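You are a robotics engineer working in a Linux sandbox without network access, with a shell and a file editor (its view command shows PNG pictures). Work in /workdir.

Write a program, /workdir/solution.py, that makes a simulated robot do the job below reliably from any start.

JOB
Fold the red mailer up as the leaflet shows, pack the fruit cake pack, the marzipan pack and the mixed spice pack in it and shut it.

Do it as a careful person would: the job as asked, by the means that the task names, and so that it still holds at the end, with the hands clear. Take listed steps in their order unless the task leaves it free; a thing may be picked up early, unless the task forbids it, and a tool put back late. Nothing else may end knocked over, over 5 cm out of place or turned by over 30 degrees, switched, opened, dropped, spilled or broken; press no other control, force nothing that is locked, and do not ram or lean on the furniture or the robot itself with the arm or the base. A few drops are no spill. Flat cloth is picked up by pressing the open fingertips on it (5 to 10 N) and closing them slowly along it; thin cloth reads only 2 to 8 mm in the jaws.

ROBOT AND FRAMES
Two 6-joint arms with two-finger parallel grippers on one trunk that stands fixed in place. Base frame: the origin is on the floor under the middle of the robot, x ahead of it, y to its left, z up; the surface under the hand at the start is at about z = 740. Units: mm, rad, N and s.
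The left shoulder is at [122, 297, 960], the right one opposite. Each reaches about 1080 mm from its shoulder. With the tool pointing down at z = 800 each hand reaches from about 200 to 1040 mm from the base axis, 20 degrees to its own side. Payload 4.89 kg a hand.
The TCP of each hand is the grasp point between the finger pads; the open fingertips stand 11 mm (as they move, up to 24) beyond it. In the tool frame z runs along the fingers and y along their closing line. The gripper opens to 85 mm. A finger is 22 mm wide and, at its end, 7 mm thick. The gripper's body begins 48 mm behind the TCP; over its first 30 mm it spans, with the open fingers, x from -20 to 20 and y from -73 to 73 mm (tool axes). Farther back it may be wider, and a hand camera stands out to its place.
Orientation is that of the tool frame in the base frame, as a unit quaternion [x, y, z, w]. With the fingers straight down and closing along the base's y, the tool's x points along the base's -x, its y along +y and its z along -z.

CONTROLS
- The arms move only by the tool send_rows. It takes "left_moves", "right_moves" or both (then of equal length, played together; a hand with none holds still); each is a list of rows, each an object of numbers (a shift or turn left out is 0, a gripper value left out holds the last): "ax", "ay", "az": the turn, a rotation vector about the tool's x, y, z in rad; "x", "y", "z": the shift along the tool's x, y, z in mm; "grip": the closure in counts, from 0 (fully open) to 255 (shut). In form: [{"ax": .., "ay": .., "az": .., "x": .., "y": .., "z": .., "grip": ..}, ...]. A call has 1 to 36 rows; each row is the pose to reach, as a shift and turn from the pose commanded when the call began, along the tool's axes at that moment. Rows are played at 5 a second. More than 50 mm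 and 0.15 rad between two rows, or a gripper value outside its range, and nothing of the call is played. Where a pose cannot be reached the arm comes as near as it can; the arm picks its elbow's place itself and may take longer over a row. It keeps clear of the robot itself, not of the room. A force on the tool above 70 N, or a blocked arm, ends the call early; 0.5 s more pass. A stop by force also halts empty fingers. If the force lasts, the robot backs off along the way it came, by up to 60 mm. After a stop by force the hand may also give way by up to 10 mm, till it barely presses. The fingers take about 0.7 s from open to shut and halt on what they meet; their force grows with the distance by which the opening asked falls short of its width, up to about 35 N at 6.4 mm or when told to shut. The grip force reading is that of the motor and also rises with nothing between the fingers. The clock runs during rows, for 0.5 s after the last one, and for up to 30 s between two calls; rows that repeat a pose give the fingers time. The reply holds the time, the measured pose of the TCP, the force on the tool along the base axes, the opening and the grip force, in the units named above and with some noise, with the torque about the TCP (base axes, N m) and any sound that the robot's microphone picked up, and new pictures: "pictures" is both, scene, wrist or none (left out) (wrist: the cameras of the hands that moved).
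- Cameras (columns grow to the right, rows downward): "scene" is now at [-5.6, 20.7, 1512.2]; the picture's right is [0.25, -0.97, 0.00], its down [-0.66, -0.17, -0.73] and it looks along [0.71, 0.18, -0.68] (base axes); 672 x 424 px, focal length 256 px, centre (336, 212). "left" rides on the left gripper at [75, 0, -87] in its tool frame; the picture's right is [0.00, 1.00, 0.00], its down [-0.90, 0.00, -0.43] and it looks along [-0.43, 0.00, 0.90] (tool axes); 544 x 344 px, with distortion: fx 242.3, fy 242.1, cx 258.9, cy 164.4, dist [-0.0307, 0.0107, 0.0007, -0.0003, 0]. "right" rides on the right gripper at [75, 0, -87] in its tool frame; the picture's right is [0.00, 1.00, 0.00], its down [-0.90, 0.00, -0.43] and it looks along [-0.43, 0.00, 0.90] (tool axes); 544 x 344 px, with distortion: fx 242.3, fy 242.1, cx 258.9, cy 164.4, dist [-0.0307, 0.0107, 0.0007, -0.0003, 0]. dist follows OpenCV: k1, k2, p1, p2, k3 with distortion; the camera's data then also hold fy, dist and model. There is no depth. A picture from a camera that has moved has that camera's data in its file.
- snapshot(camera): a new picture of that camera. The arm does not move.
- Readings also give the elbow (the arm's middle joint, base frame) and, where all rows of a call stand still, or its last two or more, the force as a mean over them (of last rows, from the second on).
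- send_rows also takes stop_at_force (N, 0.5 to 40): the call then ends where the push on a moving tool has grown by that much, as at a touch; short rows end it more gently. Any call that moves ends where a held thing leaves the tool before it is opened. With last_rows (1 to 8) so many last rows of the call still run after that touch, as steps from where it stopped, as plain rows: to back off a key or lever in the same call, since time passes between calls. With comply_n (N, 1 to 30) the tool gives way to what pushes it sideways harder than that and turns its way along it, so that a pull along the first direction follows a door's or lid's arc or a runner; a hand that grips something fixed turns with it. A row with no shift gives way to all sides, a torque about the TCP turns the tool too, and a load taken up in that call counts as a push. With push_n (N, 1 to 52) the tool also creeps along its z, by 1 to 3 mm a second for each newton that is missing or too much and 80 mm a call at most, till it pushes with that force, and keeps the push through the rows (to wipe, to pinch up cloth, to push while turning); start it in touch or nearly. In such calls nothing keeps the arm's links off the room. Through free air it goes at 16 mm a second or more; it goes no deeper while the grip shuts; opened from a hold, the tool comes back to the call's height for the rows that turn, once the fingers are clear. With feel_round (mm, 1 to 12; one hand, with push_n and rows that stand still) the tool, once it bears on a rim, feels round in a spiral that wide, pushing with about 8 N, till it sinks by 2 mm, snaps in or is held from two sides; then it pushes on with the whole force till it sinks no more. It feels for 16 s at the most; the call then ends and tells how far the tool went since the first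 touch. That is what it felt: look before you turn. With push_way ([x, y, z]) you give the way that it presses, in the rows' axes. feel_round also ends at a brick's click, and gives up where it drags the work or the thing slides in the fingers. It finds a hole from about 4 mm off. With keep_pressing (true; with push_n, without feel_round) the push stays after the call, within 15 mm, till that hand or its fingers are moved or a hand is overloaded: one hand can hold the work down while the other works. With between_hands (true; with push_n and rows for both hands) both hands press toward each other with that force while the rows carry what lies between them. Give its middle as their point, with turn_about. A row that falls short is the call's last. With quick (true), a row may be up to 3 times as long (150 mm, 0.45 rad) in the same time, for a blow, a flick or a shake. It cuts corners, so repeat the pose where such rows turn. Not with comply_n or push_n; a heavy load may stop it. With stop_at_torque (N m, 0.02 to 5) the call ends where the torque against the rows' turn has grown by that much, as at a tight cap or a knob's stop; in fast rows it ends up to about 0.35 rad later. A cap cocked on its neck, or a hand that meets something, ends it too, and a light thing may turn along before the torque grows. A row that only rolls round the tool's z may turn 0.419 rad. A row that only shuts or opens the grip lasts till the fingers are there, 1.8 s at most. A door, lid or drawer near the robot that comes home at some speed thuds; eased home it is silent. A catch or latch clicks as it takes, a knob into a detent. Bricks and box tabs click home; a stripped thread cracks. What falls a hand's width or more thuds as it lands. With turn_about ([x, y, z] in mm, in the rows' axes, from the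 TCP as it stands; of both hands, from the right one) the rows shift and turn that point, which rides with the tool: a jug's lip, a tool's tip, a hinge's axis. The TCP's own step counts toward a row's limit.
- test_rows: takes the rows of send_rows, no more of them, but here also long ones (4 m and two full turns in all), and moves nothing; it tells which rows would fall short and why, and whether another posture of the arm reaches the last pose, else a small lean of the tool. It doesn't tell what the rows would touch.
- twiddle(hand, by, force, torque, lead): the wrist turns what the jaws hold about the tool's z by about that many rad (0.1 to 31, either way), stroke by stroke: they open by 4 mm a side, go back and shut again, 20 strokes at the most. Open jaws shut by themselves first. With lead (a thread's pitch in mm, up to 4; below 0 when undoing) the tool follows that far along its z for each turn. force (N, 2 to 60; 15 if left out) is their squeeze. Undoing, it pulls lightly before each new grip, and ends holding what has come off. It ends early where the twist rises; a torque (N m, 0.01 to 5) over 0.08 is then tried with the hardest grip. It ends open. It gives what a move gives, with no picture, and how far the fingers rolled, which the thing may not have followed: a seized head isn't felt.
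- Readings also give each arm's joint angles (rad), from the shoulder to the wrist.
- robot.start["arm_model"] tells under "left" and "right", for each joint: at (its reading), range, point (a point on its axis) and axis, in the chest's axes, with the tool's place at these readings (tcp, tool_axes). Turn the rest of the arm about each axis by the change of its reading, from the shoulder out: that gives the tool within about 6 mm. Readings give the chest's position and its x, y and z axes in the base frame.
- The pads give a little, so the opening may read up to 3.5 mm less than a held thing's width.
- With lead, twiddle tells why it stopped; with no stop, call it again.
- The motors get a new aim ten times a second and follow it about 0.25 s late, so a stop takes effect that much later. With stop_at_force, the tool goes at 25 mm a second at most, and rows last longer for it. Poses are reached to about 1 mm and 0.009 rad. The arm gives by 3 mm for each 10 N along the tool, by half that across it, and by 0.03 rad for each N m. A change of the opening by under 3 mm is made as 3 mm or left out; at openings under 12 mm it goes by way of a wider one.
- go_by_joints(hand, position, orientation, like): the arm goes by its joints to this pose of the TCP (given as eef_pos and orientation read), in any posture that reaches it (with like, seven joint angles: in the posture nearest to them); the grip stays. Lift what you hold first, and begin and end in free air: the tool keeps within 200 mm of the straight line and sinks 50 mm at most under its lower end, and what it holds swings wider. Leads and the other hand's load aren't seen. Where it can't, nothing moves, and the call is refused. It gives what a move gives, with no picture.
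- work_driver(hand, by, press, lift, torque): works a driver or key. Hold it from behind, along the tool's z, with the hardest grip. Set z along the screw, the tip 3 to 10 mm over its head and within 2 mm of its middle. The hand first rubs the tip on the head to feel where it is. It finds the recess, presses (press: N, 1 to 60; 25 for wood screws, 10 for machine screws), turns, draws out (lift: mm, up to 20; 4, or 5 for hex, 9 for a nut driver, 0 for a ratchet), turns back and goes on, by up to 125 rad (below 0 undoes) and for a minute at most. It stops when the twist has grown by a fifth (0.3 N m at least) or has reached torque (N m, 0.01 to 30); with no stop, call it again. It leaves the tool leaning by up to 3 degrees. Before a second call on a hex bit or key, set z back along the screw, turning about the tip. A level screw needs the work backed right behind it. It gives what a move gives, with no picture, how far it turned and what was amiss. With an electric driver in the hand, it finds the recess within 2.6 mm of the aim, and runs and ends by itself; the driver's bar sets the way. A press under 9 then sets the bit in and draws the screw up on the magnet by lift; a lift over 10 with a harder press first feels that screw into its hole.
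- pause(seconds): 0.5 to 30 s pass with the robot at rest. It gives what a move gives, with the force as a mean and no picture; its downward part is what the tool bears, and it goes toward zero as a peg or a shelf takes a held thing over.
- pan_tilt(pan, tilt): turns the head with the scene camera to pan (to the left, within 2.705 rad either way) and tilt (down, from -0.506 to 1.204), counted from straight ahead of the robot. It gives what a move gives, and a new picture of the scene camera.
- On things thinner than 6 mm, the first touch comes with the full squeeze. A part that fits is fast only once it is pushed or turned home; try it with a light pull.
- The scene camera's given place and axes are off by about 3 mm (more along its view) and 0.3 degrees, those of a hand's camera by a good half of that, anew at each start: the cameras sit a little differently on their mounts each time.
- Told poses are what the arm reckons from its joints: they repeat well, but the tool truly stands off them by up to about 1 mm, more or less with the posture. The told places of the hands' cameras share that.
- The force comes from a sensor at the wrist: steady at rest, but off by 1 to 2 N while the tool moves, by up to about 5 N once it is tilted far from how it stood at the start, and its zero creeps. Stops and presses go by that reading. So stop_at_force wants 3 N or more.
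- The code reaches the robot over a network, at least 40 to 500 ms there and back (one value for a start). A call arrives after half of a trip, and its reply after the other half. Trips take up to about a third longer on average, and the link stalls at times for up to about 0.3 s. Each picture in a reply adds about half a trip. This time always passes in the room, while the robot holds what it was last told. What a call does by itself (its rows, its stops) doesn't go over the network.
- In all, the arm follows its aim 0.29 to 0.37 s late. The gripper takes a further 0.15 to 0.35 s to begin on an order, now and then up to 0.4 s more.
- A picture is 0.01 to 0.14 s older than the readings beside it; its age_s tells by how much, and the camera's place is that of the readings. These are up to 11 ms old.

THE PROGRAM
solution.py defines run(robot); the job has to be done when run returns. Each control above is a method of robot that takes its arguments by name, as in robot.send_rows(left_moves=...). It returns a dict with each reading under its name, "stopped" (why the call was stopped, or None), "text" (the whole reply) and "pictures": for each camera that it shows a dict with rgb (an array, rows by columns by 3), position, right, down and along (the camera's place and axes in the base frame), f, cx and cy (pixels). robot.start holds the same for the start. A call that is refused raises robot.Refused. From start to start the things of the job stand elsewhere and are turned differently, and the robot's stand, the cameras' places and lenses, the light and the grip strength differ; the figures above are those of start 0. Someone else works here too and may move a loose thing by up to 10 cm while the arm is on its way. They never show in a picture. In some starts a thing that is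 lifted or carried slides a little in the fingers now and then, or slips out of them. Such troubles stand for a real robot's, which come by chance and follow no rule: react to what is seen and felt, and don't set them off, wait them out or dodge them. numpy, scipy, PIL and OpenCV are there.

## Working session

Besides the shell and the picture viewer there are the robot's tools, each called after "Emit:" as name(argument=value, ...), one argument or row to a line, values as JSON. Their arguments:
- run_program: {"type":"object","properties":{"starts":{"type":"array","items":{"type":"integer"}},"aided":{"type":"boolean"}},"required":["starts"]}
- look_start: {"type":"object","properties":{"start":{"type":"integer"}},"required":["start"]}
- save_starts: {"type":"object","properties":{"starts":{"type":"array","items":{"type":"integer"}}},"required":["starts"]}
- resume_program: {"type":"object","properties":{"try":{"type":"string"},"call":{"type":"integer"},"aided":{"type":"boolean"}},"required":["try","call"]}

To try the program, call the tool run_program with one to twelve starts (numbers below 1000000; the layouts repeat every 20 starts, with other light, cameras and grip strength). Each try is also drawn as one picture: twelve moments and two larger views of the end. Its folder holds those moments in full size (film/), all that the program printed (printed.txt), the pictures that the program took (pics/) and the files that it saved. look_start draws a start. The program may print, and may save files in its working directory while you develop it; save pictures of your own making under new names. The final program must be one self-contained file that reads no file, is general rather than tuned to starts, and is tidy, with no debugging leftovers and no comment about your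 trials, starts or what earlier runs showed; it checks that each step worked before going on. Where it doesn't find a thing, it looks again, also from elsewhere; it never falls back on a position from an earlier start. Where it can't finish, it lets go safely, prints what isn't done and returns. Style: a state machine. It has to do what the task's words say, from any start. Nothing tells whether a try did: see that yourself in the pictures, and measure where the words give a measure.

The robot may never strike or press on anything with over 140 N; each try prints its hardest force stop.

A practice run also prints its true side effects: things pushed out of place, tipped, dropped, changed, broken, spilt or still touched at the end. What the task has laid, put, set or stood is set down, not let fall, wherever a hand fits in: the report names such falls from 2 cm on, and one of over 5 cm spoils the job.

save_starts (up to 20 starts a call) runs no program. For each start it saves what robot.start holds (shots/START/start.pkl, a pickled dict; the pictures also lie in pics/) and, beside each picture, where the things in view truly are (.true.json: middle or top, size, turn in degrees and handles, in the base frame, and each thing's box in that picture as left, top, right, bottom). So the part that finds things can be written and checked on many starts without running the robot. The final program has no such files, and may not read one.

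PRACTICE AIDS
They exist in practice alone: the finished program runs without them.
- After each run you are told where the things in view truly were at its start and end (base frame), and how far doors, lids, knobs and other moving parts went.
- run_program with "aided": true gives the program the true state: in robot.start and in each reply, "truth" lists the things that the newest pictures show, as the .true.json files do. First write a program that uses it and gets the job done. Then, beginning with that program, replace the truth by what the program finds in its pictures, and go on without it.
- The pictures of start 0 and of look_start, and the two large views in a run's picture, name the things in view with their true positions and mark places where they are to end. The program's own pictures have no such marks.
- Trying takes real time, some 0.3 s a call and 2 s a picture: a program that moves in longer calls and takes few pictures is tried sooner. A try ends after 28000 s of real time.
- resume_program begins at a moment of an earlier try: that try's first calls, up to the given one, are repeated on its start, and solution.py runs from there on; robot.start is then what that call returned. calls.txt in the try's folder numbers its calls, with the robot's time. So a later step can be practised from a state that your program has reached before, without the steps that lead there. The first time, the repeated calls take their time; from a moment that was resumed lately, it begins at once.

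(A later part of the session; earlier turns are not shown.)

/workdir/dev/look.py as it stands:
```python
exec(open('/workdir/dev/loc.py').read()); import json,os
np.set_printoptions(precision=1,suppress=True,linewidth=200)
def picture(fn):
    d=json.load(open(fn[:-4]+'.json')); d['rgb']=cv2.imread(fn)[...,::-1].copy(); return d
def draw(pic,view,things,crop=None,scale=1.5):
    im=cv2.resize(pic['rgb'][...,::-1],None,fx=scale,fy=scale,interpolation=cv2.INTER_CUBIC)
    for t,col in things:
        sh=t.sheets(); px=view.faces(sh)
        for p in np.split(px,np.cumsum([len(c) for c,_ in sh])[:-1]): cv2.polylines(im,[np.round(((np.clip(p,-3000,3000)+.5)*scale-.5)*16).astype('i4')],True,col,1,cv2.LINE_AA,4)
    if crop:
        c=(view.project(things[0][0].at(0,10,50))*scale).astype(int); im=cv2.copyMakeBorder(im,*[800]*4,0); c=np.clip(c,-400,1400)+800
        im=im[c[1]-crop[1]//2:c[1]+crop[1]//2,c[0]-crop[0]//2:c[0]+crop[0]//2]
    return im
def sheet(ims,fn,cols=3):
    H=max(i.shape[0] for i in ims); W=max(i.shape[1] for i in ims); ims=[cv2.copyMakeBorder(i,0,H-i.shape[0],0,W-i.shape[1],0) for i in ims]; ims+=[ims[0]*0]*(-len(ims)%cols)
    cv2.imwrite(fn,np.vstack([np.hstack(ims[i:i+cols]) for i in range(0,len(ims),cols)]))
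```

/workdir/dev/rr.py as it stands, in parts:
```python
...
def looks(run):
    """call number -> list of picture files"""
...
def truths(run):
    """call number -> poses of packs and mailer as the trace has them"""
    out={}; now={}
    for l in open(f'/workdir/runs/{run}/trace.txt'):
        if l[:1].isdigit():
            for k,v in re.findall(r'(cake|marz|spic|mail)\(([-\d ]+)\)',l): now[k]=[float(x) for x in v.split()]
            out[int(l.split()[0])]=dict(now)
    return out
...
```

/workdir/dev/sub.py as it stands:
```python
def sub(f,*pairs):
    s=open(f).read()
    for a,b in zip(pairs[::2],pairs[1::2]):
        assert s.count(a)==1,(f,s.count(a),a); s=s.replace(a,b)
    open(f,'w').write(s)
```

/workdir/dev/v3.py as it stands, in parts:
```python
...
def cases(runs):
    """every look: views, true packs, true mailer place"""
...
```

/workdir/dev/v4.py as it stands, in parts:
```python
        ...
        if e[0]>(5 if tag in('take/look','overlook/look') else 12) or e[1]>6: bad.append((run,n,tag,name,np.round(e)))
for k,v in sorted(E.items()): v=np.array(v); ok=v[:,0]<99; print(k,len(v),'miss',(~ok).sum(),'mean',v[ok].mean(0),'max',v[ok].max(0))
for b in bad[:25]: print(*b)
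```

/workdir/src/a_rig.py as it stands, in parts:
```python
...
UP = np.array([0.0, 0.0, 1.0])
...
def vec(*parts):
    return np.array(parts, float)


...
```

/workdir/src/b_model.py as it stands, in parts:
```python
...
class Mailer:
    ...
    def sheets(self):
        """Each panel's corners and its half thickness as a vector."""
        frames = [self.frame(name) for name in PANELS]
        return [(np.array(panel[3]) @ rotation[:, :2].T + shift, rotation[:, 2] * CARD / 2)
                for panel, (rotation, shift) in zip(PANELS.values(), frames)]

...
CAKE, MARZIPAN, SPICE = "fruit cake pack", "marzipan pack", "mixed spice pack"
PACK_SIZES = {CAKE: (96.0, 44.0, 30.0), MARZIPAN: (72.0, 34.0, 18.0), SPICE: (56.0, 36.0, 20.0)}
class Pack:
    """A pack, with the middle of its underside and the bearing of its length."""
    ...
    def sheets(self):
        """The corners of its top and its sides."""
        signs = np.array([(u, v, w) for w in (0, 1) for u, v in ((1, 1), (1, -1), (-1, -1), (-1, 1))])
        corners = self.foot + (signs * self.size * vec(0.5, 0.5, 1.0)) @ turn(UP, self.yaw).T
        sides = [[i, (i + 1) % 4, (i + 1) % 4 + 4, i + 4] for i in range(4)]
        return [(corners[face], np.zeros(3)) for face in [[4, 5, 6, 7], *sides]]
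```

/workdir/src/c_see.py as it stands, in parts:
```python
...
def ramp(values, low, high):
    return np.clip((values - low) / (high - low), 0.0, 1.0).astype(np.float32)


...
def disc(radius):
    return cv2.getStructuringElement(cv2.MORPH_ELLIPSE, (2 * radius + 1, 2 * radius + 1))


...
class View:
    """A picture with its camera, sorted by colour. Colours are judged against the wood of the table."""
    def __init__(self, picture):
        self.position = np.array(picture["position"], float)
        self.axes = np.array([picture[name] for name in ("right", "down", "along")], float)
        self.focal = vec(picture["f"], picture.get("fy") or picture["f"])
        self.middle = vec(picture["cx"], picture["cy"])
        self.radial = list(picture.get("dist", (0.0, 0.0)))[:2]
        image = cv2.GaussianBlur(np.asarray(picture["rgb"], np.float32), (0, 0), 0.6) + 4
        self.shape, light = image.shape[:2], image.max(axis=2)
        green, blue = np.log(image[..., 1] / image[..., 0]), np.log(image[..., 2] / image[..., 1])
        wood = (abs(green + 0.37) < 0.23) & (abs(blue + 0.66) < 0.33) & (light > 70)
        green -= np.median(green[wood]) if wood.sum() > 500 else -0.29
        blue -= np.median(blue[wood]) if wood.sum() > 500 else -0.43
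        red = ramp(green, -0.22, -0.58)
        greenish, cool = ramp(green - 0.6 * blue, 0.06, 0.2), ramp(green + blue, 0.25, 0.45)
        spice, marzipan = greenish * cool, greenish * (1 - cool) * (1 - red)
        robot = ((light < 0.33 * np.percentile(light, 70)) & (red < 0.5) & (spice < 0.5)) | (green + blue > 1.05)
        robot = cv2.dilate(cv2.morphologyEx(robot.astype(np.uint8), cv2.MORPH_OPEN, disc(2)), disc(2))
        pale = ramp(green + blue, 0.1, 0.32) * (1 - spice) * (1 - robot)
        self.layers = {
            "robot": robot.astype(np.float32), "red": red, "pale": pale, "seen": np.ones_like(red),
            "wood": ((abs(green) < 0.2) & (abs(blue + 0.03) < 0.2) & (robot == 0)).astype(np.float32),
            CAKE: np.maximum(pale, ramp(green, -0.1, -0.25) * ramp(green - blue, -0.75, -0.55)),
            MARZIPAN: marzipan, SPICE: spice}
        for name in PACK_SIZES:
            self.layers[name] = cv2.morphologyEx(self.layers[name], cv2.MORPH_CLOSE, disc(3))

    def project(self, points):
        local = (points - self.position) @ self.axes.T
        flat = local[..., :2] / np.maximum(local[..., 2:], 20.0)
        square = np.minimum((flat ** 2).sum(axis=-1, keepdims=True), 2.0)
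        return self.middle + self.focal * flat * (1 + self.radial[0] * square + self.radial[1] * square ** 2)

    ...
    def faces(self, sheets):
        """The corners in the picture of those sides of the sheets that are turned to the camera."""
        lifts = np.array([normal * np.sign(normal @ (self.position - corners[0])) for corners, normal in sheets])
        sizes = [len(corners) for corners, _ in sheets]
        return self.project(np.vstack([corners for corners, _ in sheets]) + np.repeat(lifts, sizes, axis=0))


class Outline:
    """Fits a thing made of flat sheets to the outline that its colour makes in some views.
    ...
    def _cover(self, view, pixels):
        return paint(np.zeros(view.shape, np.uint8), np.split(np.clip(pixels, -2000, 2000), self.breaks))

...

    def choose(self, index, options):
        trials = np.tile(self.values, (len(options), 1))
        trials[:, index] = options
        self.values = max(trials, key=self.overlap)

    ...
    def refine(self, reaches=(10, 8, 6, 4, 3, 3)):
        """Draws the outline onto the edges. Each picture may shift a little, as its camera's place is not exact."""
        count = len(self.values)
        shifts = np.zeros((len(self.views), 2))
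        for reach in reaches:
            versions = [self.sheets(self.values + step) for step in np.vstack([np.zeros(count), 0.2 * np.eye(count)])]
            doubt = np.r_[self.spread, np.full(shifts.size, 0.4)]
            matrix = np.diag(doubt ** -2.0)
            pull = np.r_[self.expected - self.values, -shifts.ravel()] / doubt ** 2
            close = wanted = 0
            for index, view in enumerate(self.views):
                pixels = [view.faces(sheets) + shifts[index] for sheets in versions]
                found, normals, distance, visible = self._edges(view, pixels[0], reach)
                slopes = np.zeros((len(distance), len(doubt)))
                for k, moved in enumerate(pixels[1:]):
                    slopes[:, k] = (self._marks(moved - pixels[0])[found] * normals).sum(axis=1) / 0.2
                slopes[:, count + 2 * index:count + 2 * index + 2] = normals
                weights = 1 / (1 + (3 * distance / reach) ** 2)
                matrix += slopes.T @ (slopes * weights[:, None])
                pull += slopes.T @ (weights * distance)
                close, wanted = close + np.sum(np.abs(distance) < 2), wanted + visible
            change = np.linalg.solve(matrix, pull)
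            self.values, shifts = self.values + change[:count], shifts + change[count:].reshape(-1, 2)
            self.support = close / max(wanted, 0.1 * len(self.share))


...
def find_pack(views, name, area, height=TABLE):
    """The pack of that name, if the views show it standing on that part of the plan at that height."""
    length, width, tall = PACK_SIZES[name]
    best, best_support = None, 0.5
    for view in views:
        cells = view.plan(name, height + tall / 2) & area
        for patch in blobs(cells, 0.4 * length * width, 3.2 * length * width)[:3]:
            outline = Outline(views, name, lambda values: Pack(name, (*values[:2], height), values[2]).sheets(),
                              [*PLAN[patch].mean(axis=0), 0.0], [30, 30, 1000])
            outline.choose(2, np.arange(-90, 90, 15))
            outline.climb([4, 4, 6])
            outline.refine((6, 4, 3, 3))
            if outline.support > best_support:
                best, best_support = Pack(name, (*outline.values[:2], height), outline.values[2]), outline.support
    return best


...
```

```bash
cd /workdir; sed -i "s/'mean',v\[ok\].mean(0),'max',v\[ok\].max(0))/ok.any() and ('mean',v[ok].mean(0),'max',v[ok].max(0)))/" dev/v4.py; python3 dev/v4.py 049 | head -10; cat > dev/v5.py <<'EOF'
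exec(open('/workdir/dev/rr.py').read())
K={'c':CAKE,'m':MARZIPAN,'s':SPICE}; ims=[]
for a in sys.argv[1:]:
    run,n,cam,k=a.split(','); name=K[k]; n=int(n)
    f=[x for x in looks(run)[n] if cam in x][0]; p=picture(f); v=View(p); t=[x for kk,x in truths(run)[n].items() if kk[0]==k and kk!='mail'][0]
    t=Pack(name,vec(*t[:3])-UP*PACK_SIZES[name][2]/2,t[3]); c=v.project(t.foot+UP*10).astype(int)
    lay=dict(p); lay['rgb']=(np.dstack([v.layers['red']*.5,v.layers[name],v.layers['robot']*.7])*255).astype('u1')
    for q in(p,lay):
        im=cv2.copyMakeBorder(draw(q,v,[(t,(255,255,0))] if q is lay else [],scale=2),*[200]*4,0); ims.append(im[c[1]*2+200-130:c[1]*2+330,c[0]*2+200-130:c[0]*2+330])
sheet(ims,'m.png',4)
EOF
python3 dev/v5.py 049_start0,302,right,s 049_start7,239,right,s 049_start5,293,left,c 049_start14,285,right,m 049_start9,278,left,c 049_start9,266,left,m
```

```text
('observe/look', 'fruit cake pack') 8 miss 0 ('mean', array([5. , 0.9]), 'max', array([12.2,  1.8]))
('observe/look', 'marzipan pack') 8 miss 0 ('mean', array([2.6, 0.5]), 'max', array([6.1, 1.2]))
('observe/look', 'mixed spice pack') 8 miss 0 ('mean', array([3.3, 5.9]), 'max', array([ 8.5, 14.2]))
('overlook/look', 'fruit cake pack') 5 miss 5 False
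('overlook/look', 'marzipan pack') 16 miss 0 ('mean', array([2.5, 0.9]), 'max', array([4.6, 3.9]))
('overlook/look', 'mixed spice pack') 36 miss 8 ('mean', array([2.5, 1.2]), 'max', array([4.9, 4.4]))
('search/look', 'fruit cake pack') 9 miss 0 ('mean', array([7.5, 7.3]), 'max', array([12.3, 55.4]))
('take/look', 'fruit cake pack') 11 miss 0 ('mean', array([2.5, 0.4]), 'max', array([4.5, 1.1]))
('take/look', 'marzipan pack') 26 miss 4 ('mean', array([1.8, 0.6]), 'max', array([5.7, 2.3]))
('take/look', 'mixed spice pack') 18 miss 0 ('mean', array([1.9, 0.5]), 'max', array([5.8, 1.1]))
```

View /workdir/m.png

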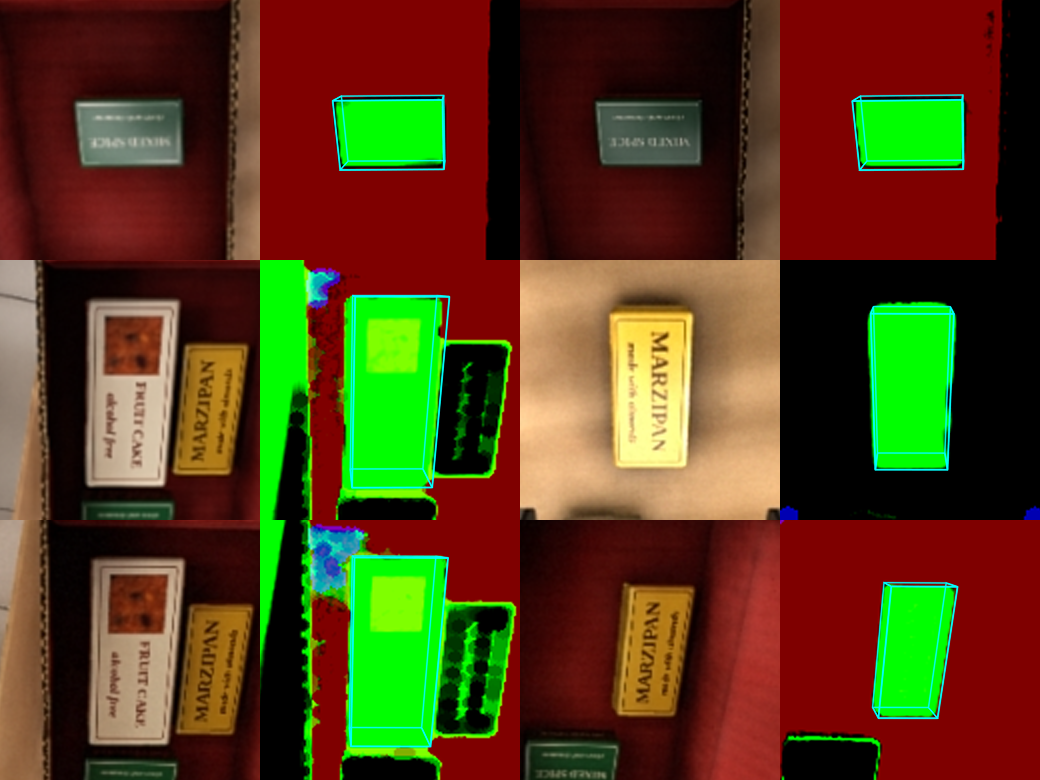

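```bash
cd /workdir; python3 - <<'EOF'
import sys; sys.path.insert(0,'/workdir/dev')
from sub import sub
sub('/workdir/src/c_see.py','''        robot = ((light < 0.33 * np.percentile(light, 70)) & (red < 0.5) & (spice < 0.5)) | (green + blue > 1.05)
''','''        dark = light < 0.33 * np.percentile(light, 70)
        robot = (dark & (red < 0.5) & (spice < 0.5)) | (green + blue > 1.05)
''','''        self.layers = {
''','''        fruit = ramp(green, -0.1, -0.25) * ramp(green - blue, -0.75, -0.55) * ~dark
        self.layers = {
''','''np.maximum(pale, ramp(green, -0.1, -0.25) * ramp(green - blue, -0.75, -0.55)),
            MARZIPAN: marzipan, SPICE: spice}
        for name in PACK_SIZES:
            self.layers[name] = cv2.morphologyEx(self.layers[name], cv2.MORPH_CLOSE, disc(3))
''','''np.maximum(pale, cv2.morphologyEx(fruit, cv2.MORPH_OPEN, disc(2))), MARZIPAN: marzipan, SPICE: spice}
        for name in PACK_SIZES:
            solid = cv2.morphologyEx(self.layers[name], cv2.MORPH_OPEN, disc(1))
            self.layers[name] = cv2.morphologyEx(solid, cv2.MORPH_CLOSE, disc(3))
''','''        """Draws the outline onto the edges. Each picture may shift a little, as its camera's place is not exact."""
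        count = len(self.values)
        shifts = np.zeros((len(self.views), 2))
''','''        """Draws the outline onto the edges.

        Each picture may shift a little, as its camera's place is not exact, and the colour may spread or shrink in it.
        """
        count = len(self.values)
        shifts = np.zeros((len(self.views), 3))
''','''np.full(shifts.size, 0.4)]''','''np.tile((0.4, 0.4, 0.7), len(shifts))]''',
'''view.faces(sheets) + shifts[index] for''','''view.faces(sheets) + shifts[index, :2] for''',
'''                slopes = np.zeros((len(distance), len(doubt)))
''','''                distance -= shifts[index, 2]
                slopes = np.zeros((len(distance), len(doubt)))
''','''                slopes[:, count + 2 * index:count + 2 * index + 2] = normals
''','''                slopes[:, count + 3 * index:count + 3 * index + 3] = np.c_[normals, np.ones(len(normals))]
''','reshape(-1, 2)\n            self.support','reshape(-1, 3)\n            self.support','outline.refine((6, 4, 3, 3))','outline.refine((6, 5, 4, 4))')
EOF
python3 dev/v4.py 049
```

```text
('observe/look', 'fruit cake pack') 8 miss 0 ('mean', array([5.2, 1.2]), 'max', array([11.9,  4.5]))
('observe/look', 'marzipan pack') 8 miss 0 ('mean', array([2.7, 0.7]), 'max', array([6. , 1.7]))
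('observe/look', 'mixed spice pack') 8 miss 0 ('mean', array([2.7, 2.7]), 'max', array([5.1, 9.8]))
('overlook/look', 'fruit cake pack') 5 miss 0 ('mean', array([2.2, 0.4]), 'max', array([3.8, 0.7]))
('overlook/look', 'marzipan pack') 16 miss 0 ('mean', array([2.4, 0.4]), 'max', array([3.9, 0.9]))
('overlook/look', 'mixed spice pack') 36 miss 0 ('mean', array([2.2, 0.6]), 'max', array([4.6, 1.5]))
('search/look', 'fruit cake pack') 9 miss 0 ('mean', array([10. ,  4.1]), 'max', array([19.9, 14.4]))
('take/look', 'fruit cake pack') 11 miss 0 ('mean', array([2.4, 0.3]), 'max', array([4.1, 1. ]))
('take/look', 'marzipan pack') 26 miss 4 ('mean', array([1.8, 0.5]), 'max', array([5.7, 1.7]))
('take/look', 'mixed spice pack') 18 miss 0 ('mean', array([1.9, 0.4]), 'max', array([5.5, 1. ]))
049_start0 290 take/look marzipan pack [99 99]
049_start12 1 observe/look mixed spice pack [ 5. 10.]
049_start12 28 take/look marzipan pack [99 99]
049_start12 265 take/look marzipan pack [99 99]
049_start14 40 take/look mixed spice pack [6. 0.]
049_start5 227 take/look marzipan pack [99 99]
049_start7 3 take/look marzipan pack [6. 1.]
049_start7 247 search/look fruit cake pack [17.  9.]
049_start7 260 search/look fruit cake pack [17. 12.]
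049_start7 273 search/look fruit cake pack [20. 14.]
```

```bash
cd /workdir; sed -n '30,110p' runs/049_start3/trace.txt | grep -v '^   pack' | cut -c1-130; ls runs/049_start3/film
```

```text
17 56s park/take L3 w62 z38    
18 58s park/take L4 w62 z5    
19 61s park/take L6 w36 z5    
20 62s park/take L3 w36 z41  spic(763 38 786 -70)  
21 67s park/put L18 w36 z41  spic(801 560 787 11)  
22 68s put/set_down L1 w36 z31  spic(802 560 776 11)  
23 70s put/set_down L6 w36 z5  spic(802 560 750 11)  
24 72s put/set_down L4 w41 z5    
25 73s put/set_down L4 w41 z73    
26 80s observe/look LR32 w85 z280    
   fit True [ 1.6 -0.6] -0.2 {} 0.1s 
== clear_table after call 26
== front_wall after call 26
== fetch after call 26
27 86s fetch/make_way R18 w85 z260    
28 93s drag/hold L25 w0 z12    
29 94s hold/bear_down L2 p14 w0 z9 l[-3,-1,16]   
30 97s fetch/drag L9 p14 w0 z9 l[1,4,12] mail(722 246 741 -69)  
31 98s drag/let_go L2 w0 z37    
32 99s drag/let_go L3 w0 z155    
33 104s observe/look LR22 w85 z280    
   fit True [ 1.2 -0.8] 0.1 {} 0.1s 
== clear_table after call 33
== front_wall after call 33
34 109s front_wall/hold R10 w0 z16    
35 110s hold/bear_down R2 p35 w0 z11 r[-5,-4,16]   
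36 113s observe/look L6 w85 z281 r[-9,-6,34]   
   fit True [ 0.8 -2.2] -0.0 {} 0.0s 
37 119s fold_front_wall/prise L18 w0 z3 r[-9,-5,34]   
38 120s fold_front_wall/prise L4 p5 w0 z1 l[0,1,5] r[-8,-5,33]   
39 122s fold_front_wall/prise L1 w0 z1 r[-8,-6,33]   
40 124s fold_front_wall/prise L9 p16 w0 z2 l[-14,-5,7] r[-3,-2,33]   
41 125s fold_front_wall/prise L6 p16 w0 z1 r[-1,-3,6] mail(725 246 741 -69)  ['stopped in row 3 (right hand): the force on the too
!! front_wall Setback('stopped in row 3 (right hand): the force on the tool passed its limit at 70 N (the readings are from after 
42 128s withdraw/release L4 w0 z4 r[-1,-3,5]   
43 129s withdraw/release L3 w0 z104 r[-1,-3,5]   
44 131s withdraw/release R4 w0 z12    
45 132s withdraw/release R3 w0 z101    
46 137s observe/look LR19 w85 z280    
   fit True [ 0.9 -1. ] -0.2 {} 0.1s 
== front_wall after call 46
47 142s front_wall/hold R11 w0 z14    
48 143s hold/bear_down R2 p35 w0 z11 r[-6,-4,16]   
49 145s observe/look L5 w85 z280 r[-10,-6,35]   
   fit True [ 0.2 -1.7] -0.2 {} 0.0s 
50 151s fold_front_wall/prise L18 w0 z3 r[-10,-5,34]   
51 153s fold_front_wall/prise L4 p5 w0 z1 l[-3,0,6] r[-9,-5,34]   
52 154s fold_front_wall/prise L1 w0 z1 r[-9,-5,34]   
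53 156s fold_front_wall/prise L9 p16 w0 z1 l[-14,-4,6] r[-3,-2,34]   
54 158s fold_front_wall/prise L6 p16 w0 z9 l[-13,-5,-2] r[1,0,33] mail(728 247 741 -69) front=8  
55 160s fold_front_wall/prise L6 p16 w0 z30 l[-16,-4,4] r[4,2,34] front=29  
56 162s fold_front_wall/prise L6 p16 w0 z48 l[-11,-2,8] r[3,2,34] front=56  
57 163s fold_front_wall/prise L2 w0 z11 r[2,0,35] front=24  
58 167s front_wall/fold_front_wall L16 w0 z28 l[-10,-3,16] r[3,0,33] mail(730 247 741 -70) front=143 Lfe=-15 Rfe=-15  
59 172s front_wall/fold_front_wall pause  l[-5,-3,12] r[4,0,34] front=147 Lfe=-28 Rfe=-28  
60 174s front_wall/fold_front_wall L7 w0 z94 r[4,0,34] front=142 Rfe=-18 Lfe=-18  
61 175s front_wall/let_go R2 w0 z24  mail(728 246 741 -70) front=85 Rfe=-12 Lfe=-12  
62 177s front_wall/let_go R3 w0 z116    
63 182s observe/look LR19 w85 z281    
   fit True [ 0.5 -0.6] -0.3 {'Rfe': (0, -12), 'Lfe': (0, -12)} 0.1s 
== clear_table after call 63
== move_to_spot after call 63
64 188s move_to_spot/make_way R18 w85 z258    
65 192s carry/take_front_wall L18 w56 z70    
66 195s carry/take_front_wall L2 w56 z19    
67 198s carry/take_front_wall L5 w3 z19  front=90  
68 200s move_to_spot/carry L7 w3 z26  mail(722 237 748 -81 2) front=64  
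69 206s move_to_spot/carry L27 w3 z19  mail(680 145 742 165) front=90  
70 209s carry/leave_front_wall L5 w50 z98  front=84  
00_0s.png
01_52s.png
02_93s.png
03_145s.png
04_227s.png
05_339s.png
06_461s.png
07_598s.png
08_723s.png
09_825s.png
10_904s.png
11_975s.png
```

```bash
cd /workdir
sed -n '/^== inner_walls/,/^== lid_flaps/p' runs/049_start0/trace.txt | cut -c1-175; for k in 3 5 7 9 12 14 16; do echo start $k; grep 'roll_side' runs/049_start$k/trace.txt | sed 's/lock.roll_side//' | awk '{printf "%s ", $3 $4; if (/click/) printf "CLICK | "}'; echo; done
```

```text
== inner_walls after call 200
201 611s inner_walls/square_walls L12 w80 z80    
202 612s inner_walls/square_walls L4 w80 z55    
203 613s inner_walls/square_walls L3 p10 w81 z51 l[-1,2,7] front=67  
204 620s inner_walls/square_walls L3 p18 w71 z33 l[-4,2,18] back=92 front=92 lid=-37  
205 625s lock/roll_side R21 w60 z89 l[-3,0,18]   
206 628s lock/roll_side R10 w60 z112 l[-3,0,17] Rinner=26 Rtop=3 Router=86  
207 634s lock/roll_side R25 w19 z26 l[-4,2,18] Rinner=130 Router=90 Rtop=36  ['stopped in row 25 (right hand): the held thing left the tool; the commanded pose is now the meas
208 635s lock/roll_side R2 w18 z25 l[-2,1,18] Lfe=93  
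209 637s lock/roll_side R8 w9 z22 l[-2,1,18] r[1,2,4] Rinner=122 Rbe=90 Rtop=57  
210 640s lock/roll_side R6 w9 z22 l[-3,1,18]   
211 643s lock/roll_side R7 p52 w10 z15 l[-4,3,18] r[-4,-7,49] Rinner=111 Rtop=69  
212 645s lock/roll_side R7 p52 w10 z15 l[-4,3,18] r[-4,-8,52]   
213 647s lock/roll_side R7 p52 w10 z15 l[-4,3,18] r[-4,-7,52] Rinner=110 Rtop=70  
214 649s lock/roll_side R5 w26 z18 l[-4,0,19] Rinner=108 Rtop=62  
215 652s lock/roll_side R8 w9 z16 l[-4,0,19] Rinner=117  
216 655s lock/roll_side R6 w9 z16 l[-4,0,19]   
217 657s lock/roll_side R7 p52 w10 z12 l[-2,1,17] r[-6,-4,48] mail(649 180 741 -79) Rinner=88 Rtop=93  ['heard: click, click']
218 659s lock/roll_side R4 p15 w10 z12 l[-4,0,18] r[-2,1,15]   
219 660s inner_walls L2 w66 z102 r[-2,-1,15]   ['stopped in row 2 (left hand): the held thing left the tool; the commanded pose is now the measured one']
220 661s inner_walls L2 w66 z112 r[0,1,14]   
221 664s observe/look L13 w85 z280 r[-1,0,16] lid=-28  
   fit True [-2.2  1.5] 0.1 {'Lfe': (102, 91), 'Ltop?': (0, 5)} 0.1s 
222 670s lock/roll_side L21 w60 z89 r[-1,0,16]   
223 673s lock/roll_side L10 w60 z113 r[0,0,15] mail(649 180 743 -79 1) Linner=21 Ltop=7 Louter=86  
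224 678s lock/roll_side L25 w18 z25 l[0,-5,4] r[-1,0,15] mail(649 180 741 -79) Linner=130 Louter=91 Lbe=90 Ltop=39 Lfe=90  
225 681s lock/roll_side L8 w9 z22 l[0,-6,9] r[0,1,15] Linner=122 Ltop=58  
226 683s lock/roll_side L6 w9 z22 r[0,0,16]   
227 685s lock/roll_side L7 p52 w10 z14 l[-4,2,49] r[2,2,14] Linner=94 Ltop=87  ['heard: click, click']
228 687s lock/roll_side L4 p15 w10 z14 l[-2,1,15] r[0,0,15]   
229 688s inner_walls/release L4 w36 z13 l[-2,0,12] r[0,0,15]   
230 690s inner_walls/release L3 w36 z100 r[-1,-1,15]   
231 692s inner_walls/release R4 w36 z12 r[0,0,13]   
232 694s inner_walls/release R3 w36 z96    
233 700s observe/look LR24 w85 z280    
   fit True [-0.3  1. ] 0.0 {} 0.1s 
== inner_walls after call 233
== lid_flaps after call 233
start 3
R21w60 R10w60 R25w19 R2w19 R8w9 R6w10 R7p52 R7p52 R7p52 R5w26 R8w9 R6w9 R7p52 CLICK | R4p15 L21w60 L10w60 L25w19 L2w18 L8w9 L6w9 L7p52 CLICK | L4p15 
start 5
R21w60 R10w60 R25w19 R2w18 R8w9 R6w10 R7p52 CLICK | R4p15 L21w60 L10w60 L25w19 L2w18 L8w9 L6w10 L7p52 CLICK | L4p15 
start 7
R21w60 R10w60 R25w18 R2w18 R8w9 R6w9 R7p52 R7p52 CLICK | R4p15 L21w60 L10w60 L25w18 L2w18 L8w9 L6w9 L7p52 CLICK | L4p15 
start 9
R21w60 R10w60 R25w19 R8w9 R6w9 R7p52 R7p52 CLICK | R4p15 L21w60 L10w60 L25w19 L8w9 L6w10 L7p52 CLICK | L4p15 
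start 12
R21w60 R10w60 R25w19 R8w9 R6w9 R7p52 R7p52 R7p52 R5w26 R8w9 R6w9 R7p52 CLICK | R4p15 L21w60 L10w60 L25w19 L2w18 L8w9 L6w9 L7p52 CLICK | L4p15 
start 14
R21w60 R10w60 R25w18 R2w18 R8w9 R6w9 R7p52 R7p52 R7p52 R5w26 R8w9 R6w9 R7p52 R7p52 R7p52 R5w26 R8w9 R6w10 R7p52 CLICK | R4p15 L21w60 L10w60 L25w21 L3w20 L8w9 L6w10 L7p52 CLICK | L4p15 
start 16
R21w60 R10w60 R25w19 R2w19 R8w9 R6w10 R7p52 CLICK | R2p52 R4p15 L21w60 L10w60 L25w20 L2w20 L8w9 L6w10 L7p52 CLICK | L3p52 L4p15 
```

```bash
cd /workdir; cat > dev/st.py <<'EOF'
"""Per run: states with the true crease angles that changed, and the worst fit errors."""
import sys,glob,re
for a in sys.argv[1:]:
  for d in sorted(glob.glob(f'/workdir/runs/{a}*')):
    out=[]; now={}; shown={}; state=None; errs=[]
    for l in open(d+'/trace.txt'):
        if l[:1].isdigit(): now.update(re.findall(r'(\w+)=(-?\d+)',l))
        if l.startswith('   fit True'):
            m=re.match(r'   fit True \[\s*(\S+)\s+(\S+)\s*\] (\S+)',l); errs.append([float(x) for x in m.groups()])
        if l.startswith('!!'): out.append('!!')
        if l.startswith('=='):
            ch={k:v for k,v in now.items() if abs(int(v)-int(shown.get(k,0)))>5}; shown.update(ch)
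            if ch and state not in('inner_walls',): out.append(' '.join(k+v for k,v in ch.items()))
            state=l.split()[1]
    import numpy as np; e=np.abs(np.array(errs)).max(0) if errs else 0
    print(d.split('/')[-1],e,' | '.join(out))
EOF
python3 dev/st.py 049; grep -h "fit True" runs/049_*/trace.txt | grep -o "'[A-Za-z]*': ([-0-9]*, [-0-9]*)" | tr -d "'(),:" | awk '{d=$2-$3; if (d>7||d<-7) print $1, $2, $3}' | sort | uniq -c | awk '{printf "%s:%s/%s(x%s) ", $2,$3,$4,$1}'
```

```text
049_start0 [2.7 1.5 0.5] !! | !! | front85 Rfe-13 Lfe-13 | front76 back38 | back74 lid-26 | front67 Rfe89 back64 Rbe92 | Lfe94 Lbe93 | Linner19 Louter52 | Rinner22 Router50 | Rwing88 | Lwing88 | tuck59 | !! | !! | !!
049_start12 [2.9 2.  0.5] front85 Lfe-11 Rfe-11 | front78 back37 | back74 lid-25 | front70 Rfe91 back63 Rbe92 | Lfe95 Lbe94 | Linner21 Louter52 | Rinner23 Router50 | Rwing90 | Lwing89 | tuck65 | !!
049_start14 [3.  2.4 0.9] !! | front87 Lfe-23 Rfe-23 | front77 back38 | back74 lid-26 | front68 Rfe92 back63 Rbe92 | Lfe94 Lbe95 | Linner23 Louter52 | Rinner22 Router51 | Rwing89 | Lwing92 | tuck65 | !! | !! | !! | !!
049_start16 [2.  3.6 0.4] front65 | front87 Lfe-18 Rfe-18 | front76 back39 | back75 lid-26 | front66 Rfe92 back66 Rbe90 | Lfe96 Lbe93 | Linner21 Louter53 | Rinner21 Router51 | Rwing90 | Lwing89 | tuck56
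049_start3 [2.5 2.7 0.4] !! | front85 Lfe-12 Rfe-12 | front76 back39 | back74 lid-26 | front66 Rfe92 back66 Rbe90 | Lfe96 Lbe93 | Linner22 Louter52 | Rinner21 Router51 | Rwing88 | Lwing89 | tuck63
049_start5 [2.3 2.7 0.5] front84 Lfe-12 Rfe-12 | front76 back38 | back74 lid-25 | front66 Rfe91 back65 Rbe91 | Lfe94 Lbe91 | Linner21 Louter51 | Rinner21 Router51 | Rwing88 | Lwing88 | tuck64 | !! | !! | !!
049_start7 [2.9 2.5 0.6] front88 Lfe-25 Rfe-25 | front78 back39 | !! | back79 lid-16 | back63 | front68 Rfe91 back56 Rbe93 | Lfe93 Lbe95 | Linner20 Louter52 | Rinner21 Router51 | Rwing89 | Lwing89 | tuck64 | !! | !! | !! | !!
049_start9 [2.  1.3 0.5] front86 Rfe-22 Lfe-22 | front77 back38 | back74 lid-26 | front67 Rfe91 back65 Rbe91 | Lfe94 Lbe94 | Linner21 Louter52 | Rinner23 Router49 | Rwing89 | Lwing90 | tuck58
Lfe:0/-11(x3) Lfe:0/-12(x6) Lfe:0/-13(x1) Lfe:0/-18(x1) Lfe:0/-22(x1) Lfe:0/-23(x1) Lfe:0/-25(x1) Lfe:102/91(x1) Lfe:102/92(x1) Lfe:103/95(x1) Rfe:0/-11(x6) Rfe:0/-12(x10) Rfe:0/-13(x1) Rfe:0/-18(x1) Rfe:0/-22(x1) Rfe:0/-23(x1) Rfe:0/-25(x1) Rinner:13/21(x1) front:66/78(x1) lid:-18/-27(x1) lid:120/92(x1) lid:128/92(x1) tuck:50/65(x1) tuck:67/58(x1) 
```

```bash
cd /workdir; awk '/^== front_wall/{c++} c>=1' runs/049_start16/trace.txt | grep -v '^   pack' | sed -n '1,44p' | cut -c1-130; grep -h "front_wall/fold_front_wall L\?R\?1[0-9]" runs/049_*/trace.txt | cut -c1-130
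```

```text
== front_wall after call 25
== fetch after call 25
26 92s fetch/make_way R18 w85 z260    
27 99s drag/hold L24 w0 z12    
28 101s hold/bear_down L2 p14 w0 z8 l[-3,0,14]   
29 104s fetch/drag L12 p14 w0 z8 l[0,5,13] mail(752 269 741 -75)  
30 106s drag/let_go L2 w0 z36    
31 107s drag/let_go L3 w0 z154    
32 113s observe/look LR23 w85 z280    
   fit True [ 1.4 -1.1] 0.4 {} 0.1s 
== clear_table after call 32
== front_wall after call 32
33 119s front_wall/hold R10 w0 z16    
34 120s hold/bear_down R2 p35 w0 z10 r[-2,-2,13]   
35 123s observe/look L6 w85 z281 r[-6,-4,33]   
   fit True [ 0.7 -0.5] 0.3 {} 0.0s 
36 129s fold_front_wall/prise L18 w0 z3 r[-6,-4,34]   
37 131s fold_front_wall/prise L4 p5 w0 z0 l[-3,0,8] r[-5,-3,33]   
38 132s fold_front_wall/prise L1 w0 z0 l[-2,0,6] r[-5,-4,33]   
39 135s fold_front_wall/prise L9 p16 w0 z1 l[-14,-2,9] r[-4,-3,34]   
40 138s fold_front_wall/prise L6 p16 w0 z8 l[-14,-3,-2] r[2,0,33] mail(755 269 741 -75) front=7  
41 140s fold_front_wall/prise L6 p16 w0 z27 l[-17,-4,2] r[4,2,33] front=28  
42 142s fold_front_wall/prise L6 p16 w0 z47 l[-13,-2,10] r[5,2,33] front=53  
43 144s fold_front_wall/prise L2 w0 z10 r[5,2,34] front=23  
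44 148s front_wall/fold_front_wall L16 w0 z31 l[-27,-5,30] r[25,1,32] mail(769 266 741 -84) front=111  
45 153s front_wall/fold_front_wall pause  l[-24,-4,29] r[24,1,32]   
46 155s front_wall/fold_front_wall L7 w0 z94 r[14,-3,36]   
47 157s front_wall/let_go R2 w0 z23  front=65  
48 159s front_wall/let_go R3 w0 z114    
49 164s observe/look LR19 w85 z280    
   fit True [ 1.6 -1.4] -0.2 {} 0.1s 
== clear_table after call 49
== front_wall after call 49
50 169s front_wall/hold R10 w0 z15    
51 171s hold/bear_down R2 p35 w0 z10 r[-2,-2,13]   
52 174s observe/look L5 w85 z280 r[-7,-4,34]   
   fit True [ 0.6 -0.7] -0.3 {} 0.1s 
53 180s front_wall/fold_front_wall L18 w0 z13 r[-6,-4,34]   
54 184s front_wall/fold_front_wall L12 w0 z27 l[-12,-1,19] r[1,-2,34] mail(770 266 741 -86) front=145 Lfe=-19 Rfe=-19  
55 189s front_wall/fold_front_wall pause  l[-4,-1,11] r[0,-2,34] front=150 Lfe=-39 Rfe=-39  
56 191s front_wall/fold_front_wall L7 w0 z94 r[0,-3,35] front=138 Rfe=-18 Lfe=-18  
57 192s front_wall/let_go R2 w0 z23  front=87  
58 194s front_wall/let_go R3 w0 z116    
59 200s observe/look LR20 w85 z280    
84 248s front_wall/fold_front_wall R14 w0 z27 l[0,4,34] r[-7,-10,15] front=144 Rfe=-17 Lfe=-17  
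50 153s front_wall/fold_front_wall L16 w0 z27 l[-8,0,17] r[7,-4,32] mail(782 316 741 -98) front=142 Lfe=-13 Rfe=-13  
64 195s front_wall/fold_front_wall L14 w0 z27 l[-12,12,16] r[-2,-9,33] front=145 Lfe=-19 Rfe=-19  
44 148s front_wall/fold_front_wall L16 w0 z31 l[-27,-5,30] r[25,1,32] mail(769 266 741 -84) front=111  
53 180s front_wall/fold_front_wall L18 w0 z13 r[-6,-4,34]   
54 184s front_wall/fold_front_wall L12 w0 z27 l[-12,-1,19] r[1,-2,34] mail(770 266 741 -86) front=145 Lfe=-19 Rfe=-19  
58 167s front_wall/fold_front_wall L16 w0 z28 l[-10,-3,16] r[3,0,33] mail(730 247 741 -70) front=143 Lfe=-15 Rfe=-15  
37 107s front_wall/fold_front_wall L15 w0 z26 l[-9,3,15] r[4,-4,31] front=143 Lfe=-15 Rfe=-15  
37 107s front_wall/fold_front_wall L14 w0 z27 l[-10,13,19] r[-3,-7,34] front=145 Lfe=-20 Rfe=-20  
39 111s front_wall/fold_front_wall L13 w0 z28 l[-6,14,17] r[-6,-1,34] front=145 Rfe=-19 Lfe=-19  
```

```bash
cd /workdir; for k in 3 12 16; do grep -A12 'shut/close_lid L3[0-9]' runs/049_start$k/trace.txt | grep -v 'let_go' | cut -c1-140 | head -9; done; sed -n '/^== lid_flaps/,/^== pack/p' runs/049_start16/trace.txt | grep -v '^   pack' | cut -c1-130 | sed -n '1,14p;36,56p'
```

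```text
313 938s shut/close_lid L35 w28 z83 r[-5,-7,36] cake(660 168 758 -79) tuck=102 lid=71  ['stopped in row 35 (left hand): the held thing left 
314 939s shut/close_lid L2 w28 z83 r[-5,-8,36]   
315 942s shut/close_lid L9 w50 z58 r[-4,-7,36] tuck=90 lid=90  
316 946s shut/close_lid pause  r[-4,-7,36]   
317 947s shut/close_lid L2 w50 z108 r[-4,-7,35]   
320 952s shut/press_lid L5 w0 z138    
321 955s shut/press_lid L9 w0 z68    
322 960s shut/press_lid L21 p16 w0 z58 l[-4,1,16] lid=92 tuck=88  
323 962s shut/press_lid L3 w0 z151    
331 1062s shut/close_lid L35 w28 z84 r[-4,-8,36] spic(684 78 753 10) mail(684 134 741 -80) tuck=103 lid=69 back=91  ['stopped in row 35 (lef
332 1063s shut/close_lid L2 w28 z83 r[-4,-7,36]   
333 1066s shut/close_lid L9 w50 z59 r[-4,-7,36] cake(666 156 758 101) tuck=91 lid=89  
334 1070s shut/close_lid pause  r[-4,-6,36]   
335 1071s shut/close_lid L2 w50 z108 r[-3,-6,36]   
338 1078s shut/press_lid L5 w0 z138    
339 1080s shut/press_lid L9 w0 z68    
340 1085s shut/press_lid L21 p16 w0 z57 l[-5,3,18] lid=92 tuck=88  
341 1087s shut/press_lid L3 w0 z151    
305 1022s shut/close_lid L35 w28 z83 r[-2,-7,35] tuck=103 lid=70  ['stopped in row 35 (left hand): the held thing left the tool; the command
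306 1024s shut/close_lid L2 w28 z83 r[-2,-6,35]   
307 1026s shut/close_lid L9 w50 z59 r[-2,-6,35] tuck=91 lid=89  
308 1030s shut/close_lid pause  r[-2,-6,35]   
309 1032s shut/close_lid L2 w50 z108 r[-1,-6,34]   
312 1039s shut/press_lid L5 w0 z138    
313 1042s shut/press_lid L9 w0 z68    
314 1047s shut/press_lid L21 p16 w0 z57 l[-5,2,16] lid=92 tuck=88  
315 1048s shut/press_lid L3 w0 z151    
== lid_flaps after call 191
192 650s lid_flaps/hold_floor L19 w0 z10    
193 651s hold_floor/bear_down L2 p32 w0 z4 l[-4,2,14]   
194 658s swing_wing/fork R23 w55 z201 l[-8,2,32]   
195 660s swing_wing/fork R3 w55 z154 l[-8,2,32]   
196 662s swing_wing/fork R3 w55 z122 l[-8,2,32]   
197 665s swing_wing/fork R7 w6 z126 l[-8,2,32] r[4,-1,2] Rwing=3 back=91  
198 671s swing_wing/fork R24 w6 z130 l[-7,2,32] Rwing=106 lid=-13  
199 675s swing_wing/fork pause  l[-7,2,32]   
200 677s swing_wing/fork R8 w7 z129 l[-7,2,32] Rwing=63  
201 680s swing_wing/fork R5 w36 z167 l[-6,2,32] Rwing=60  
202 684s lid_flaps/squeeze_wing R13 w56 z111 l[-6,2,32]   
203 688s lid_flaps/squeeze_wing R11 w21 z118 l[-6,2,31] r[3,-3,2] Rwing=154 lid=-20  
204 692s lid_flaps/squeeze_wing pause  l[-5,2,31] r[3,-2,3]   
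224 766s lid_flaps/squeeze_wing L6 w66 z156 r[-4,-3,31] Lwing=89 lid=-25  
225 771s lid_flaps L23 w85 z273 r[-4,-3,31]   
226 773s lid_flaps L3 w85 z280 r[-4,-2,31]   
227 774s lid_flaps/let_go R2 w0 z21    
228 776s lid_flaps/let_go R3 w0 z142    
229 782s observe/look LR17 w85 z280    
   fit True [ 1.  -0.4] 0.0 {} 0.1s 
== lid_flaps after call 229
230 789s lid_flaps/hold_floor R19 w0 z10    
231 790s hold_floor/bear_down R2 p32 w0 z3 r[-2,-3,11]   
232 797s fold_tuck/fork L22 w60 z261 r[-8,-6,32]   
233 799s fold_tuck/fork L4 w60 z243 r[-8,-6,32]   
234 801s fold_tuck/fork L3 w60 z188 r[-7,-6,32]   
235 804s fold_tuck/fork L7 w9 z184 r[-6,-6,32] tuck=8 lid=-20  
236 808s fold_tuck/fork L16 w7 z165 r[-6,-5,32] tuck=94 lid=-24  ['stopped in row 14 (left hand): the held thing left the tool; th
237 810s fold_tuck/fork L4 w8 z162 l[0,0,9] r[-6,-4,32] tuck=108 lid=-25  
238 814s fold_tuck/fork pause  l[0,0,9] r[-5,-4,31]   
239 815s fold_tuck/fork L8 w7 z165 r[-5,-4,31] tuck=90  ['stopped in row 4 (left hand): the held thing left the tool; the commande
240 818s fold_tuck/fork L6 w7 z174 r[-5,-4,31] tuck=56 lid=-22  
241 821s fold_tuck/fork L5 w36 z215 r[-4,-4,31]   
242 827s lid_flaps L22 w85 z266 r[-4,-4,32]   
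```

```bash
cd /workdir; cat > dev/v6.py <<'EOF'
exec(open('/workdir/dev/v3.py').read().split("if __name__")[0])
runs=[os.path.basename(d) for a in sys.argv[1:] for d in sorted(glob.glob(f'/workdir/runs/{a}*'))]
_r=Outline.refine; LOG=[]
def ref(s,*a):
    _r(s,*a); p=Pack(s.layer,(*s.values[:2],740),s.values[2]); L,W,H=p.size
    cov=[];
    for v in s.views:
        c=s._cover(v,v.faces(p.sheets()))>0; seen=c&(v.layers['robot']==0)
        if seen.sum()>20: cov.append((v.layers[s.layer][seen].sum(),seen.sum()))
    cov=np.sum(cov,axis=0) if cov else (0,1)
    LOG.append((s.values[:2].copy(),s.support,cov[0]/cov[1]))
Outline.refine=ref; R={}
for i,(run,n,tag,fs,P,m) in enumerate(cases(runs)):
    if tag=='observe/look' and i%5 or tag=='take/look' and i%2: continue
    st=[f for f in glob.glob(f'/workdir/runs/{run}/state_*.pkl')]; st=sorted(st,key=os.path.getsize)[-1]; tb=pickle.loads(zlib.decompress(open(st,'rb').read()))['table']
    views=[View(picture(f)) for f in fs]
    for name,t in P.items():
        LOG.clear(); find_pack(views,name,(tb['inside']>0)&(tb['clear']>0))
        for xy,sup,cov in LOG: R.setdefault((name,bool(np.linalg.norm(xy-t.foot[:2])<25)),[]).append((sup,cov,run,n,tag,xy))
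for k,v in sorted(R.items()):
    print(k,len(v),'support pct',np.percentile([x[0] for x in v],[2,10,25,50,90,100]).round(2).tolist(),'cover',np.percentile([x[1] for x in v],[2,10,25,50,90,100]).round(2).tolist())
    if not k[1]:
        for x in sorted(v,key=lambda x:-x[0])[:6]: print('    ',round(x[0],2),round(x[1],2),*x[2:])
EOF
python3 dev/v6.py 049
```

```text
('fruit cake pack', False) 386 support pct [0.0, 0.07, 0.14, 0.23, 0.45, 1.0] cover [0.25, 0.53, 0.72, 0.94, 0.99, 1.0]
     1.0 0.95 049_start5 238 overlook/look [1220.3  172.7]
     0.94 0.97 049_start3 273 overlook/look [1093.4  489.3]
     0.89 1.0 049_start5 268 overlook/look [1194.4  168.2]
     0.85 0.89 049_start3 267 overlook/look [1085.7  493.9]
     0.84 0.98 049_start3 256 take/look [955.3 977.2]
     0.73 0.99 049_start9 231 take/look [1072.3  921. ]
('fruit cake pack', True) 87 support pct [0.73, 0.76, 0.84, 0.9, 0.99, 1.0] cover [0.64, 0.72, 0.78, 0.83, 0.94, 0.98]
('marzipan pack', False) 11 support pct [0.09, 0.11, 0.16, 0.21, 0.39, 0.39] cover [0.08, 0.11, 0.17, 0.21, 0.39, 0.53]
     0.39 0.19 049_start14 139 observe/look [1014.5  580.9]
     0.39 0.39 049_start14 231 observe/look [1093.8  546.4]
     0.31 0.53 049_start14 231 observe/look [1041.5  594.3]
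     0.3 0.23 049_start16 102 observe/look [882.4 580.2]
     0.21 0.07 049_start9 14 observe/look [742.    4.5]
     0.21 0.21 049_start14 38 observe/look [1015.2  268.6]
('marzipan pack', True) 148 support pct [0.69, 0.84, 0.94, 0.97, 1.0, 1.0] cover [0.61, 0.8, 0.84, 0.89, 0.97, 0.99]
('mixed spice pack', False) 46 support pct [0.0, 0.0, 0.0, 0.0, 0.74, 1.0] cover [0.0, 0.0, 0.0, 0.0, 0.04, 0.9]
     1.0 0.0 049_start3 267 overlook/look [1275.4  366. ]
     1.0 0.0 049_start3 273 overlook/look [1277.1  364.9]
     1.0 0.0 049_start3 305 overlook/look [1284.9  362.4]
     0.91 0.33 049_start12 41 observe/look [744.7  85.4]
     0.83 0.9 049_start12 41 observe/look [606.4 -82.9]
     0.65 0.9 049_start12 323 overlook/look [1306.6  377.5]
('mixed spice pack', True) 150 support pct [0.44, 0.56, 0.63, 0.7, 0.91, 1.0] cover [0.25, 0.55, 0.6, 0.7, 0.83, 0.93]
```

```bash
cd /workdir; python3 - <<'EOF'
import sys; sys.path.insert(0,'/workdir/dev')
from sub import sub
sub('/workdir/src/c_see.py','''"red": red, "pale": pale, "seen": np.ones_like(red),''','''"red": red, "pale": pale, "fruit": fruit,''',
'''    def choose(self, index, options):
        trials = np.tile(self.values, (len(options), 1))
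        trials[:, index] = options
''','''    def filling(self, layer):
        """The share of what is seen of the thing that shows that colour."""
        sheets = self.sheets(self.values)
        covers = [(view, (self._cover(view, view.faces(sheets)) > 0) & (view.layers["robot"] == 0)) for view in self.views]
        return sum(view.layers[layer][cover].sum() for view, cover in covers) / max(60, sum(c.sum() for _, c in covers))

    def choose(self, index, options):
        trials = np.tile(self.values, (len(options) + 1, 1))
        trials[1:, index] = options
''')
s=open('/workdir/dev/v6.py').read()
a=s.index("    cov=[];"); b=s.index("Outline.refine=ref")
s=s[:a]+"    LOG.append((s.values[:2].copy(),s.support,s.filling('fruit' if s.layer==CAKE else s.layer)))\n"+s[b:]
s=s.replace("key=lambda x:-x[0])","key=lambda x:-x[1]*(x[0]>.5))")
open('/workdir/dev/v6.py','w').write(s)
EOF
grep -n '"seen"' src/*.py; python3 dev/v6.py 049
```

```text
('fruit cake pack', False) 386 support pct [0.0, 0.07, 0.14, 0.23, 0.45, 1.0] cover [0.0, 0.0, 0.0, 0.0, 0.04, 0.29]
     0.71 0.07 049_start16 265 overlook/look [1071.5  491.8]
     0.72 0.07 049_start16 259 overlook/look [1071.2  491.7]
     0.69 0.05 049_start16 297 overlook/look [1070.5  491.4]
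     0.62 0.04 049_start14 299 search/look [1131.9  151.9]
     0.58 0.04 049_start14 287 search/look [1132.5  153.1]
     0.6 0.04 049_start14 293 search/look [1132.5  153.4]
('fruit cake pack', True) 87 support pct [0.73, 0.76, 0.84, 0.9, 0.99, 1.0] cover [0.02, 0.03, 0.04, 0.05, 0.13, 0.18]
('marzipan pack', False) 11 support pct [0.09, 0.11, 0.16, 0.21, 0.39, 0.39] cover [0.08, 0.11, 0.17, 0.21, 0.39, 0.53]
     0.15 0.14 049_start14 38 observe/look [1047.3  260.2]
     0.21 0.21 049_start14 38 observe/look [1015.2  268.6]
     0.17 0.21 049_start14 38 observe/look [960.1 485.6]
     0.39 0.19 049_start14 139 observe/look [1014.5  580.9]
     0.39 0.39 049_start14 231 observe/look [1093.8  546.4]
     0.31 0.53 049_start14 231 observe/look [1041.5  594.3]
('marzipan pack', True) 148 support pct [0.69, 0.84, 0.94, 0.97, 1.0, 1.0] cover [0.61, 0.8, 0.84, 0.89, 0.97, 0.99]
('mixed spice pack', False) 46 support pct [0.0, 0.0, 0.0, 0.0, 0.74, 1.0] cover [0.0, 0.0, 0.0, 0.0, 0.04, 0.9]
     0.65 0.9 049_start12 323 overlook/look [1306.6  377.5]
     0.83 0.79 049_start12 41 observe/look [606.4 -82.9]
     0.91 0.33 049_start12 41 observe/look [744.7  85.4]
     0.14 0.0 049_start0 1 observe/look [ 757.5 -495.4]
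     0.0 0.0 049_start0 57 observe/look [ 738.7 -487.7]
     0.32 0.1 049_start12 41 observe/look [942.2 -90.6]
('mixed spice pack', True) 150 support pct [0.44, 0.56, 0.63, 0.7, 0.91, 1.0] cover [0.25, 0.55, 0.6, 0.7, 0.83, 0.93]
```

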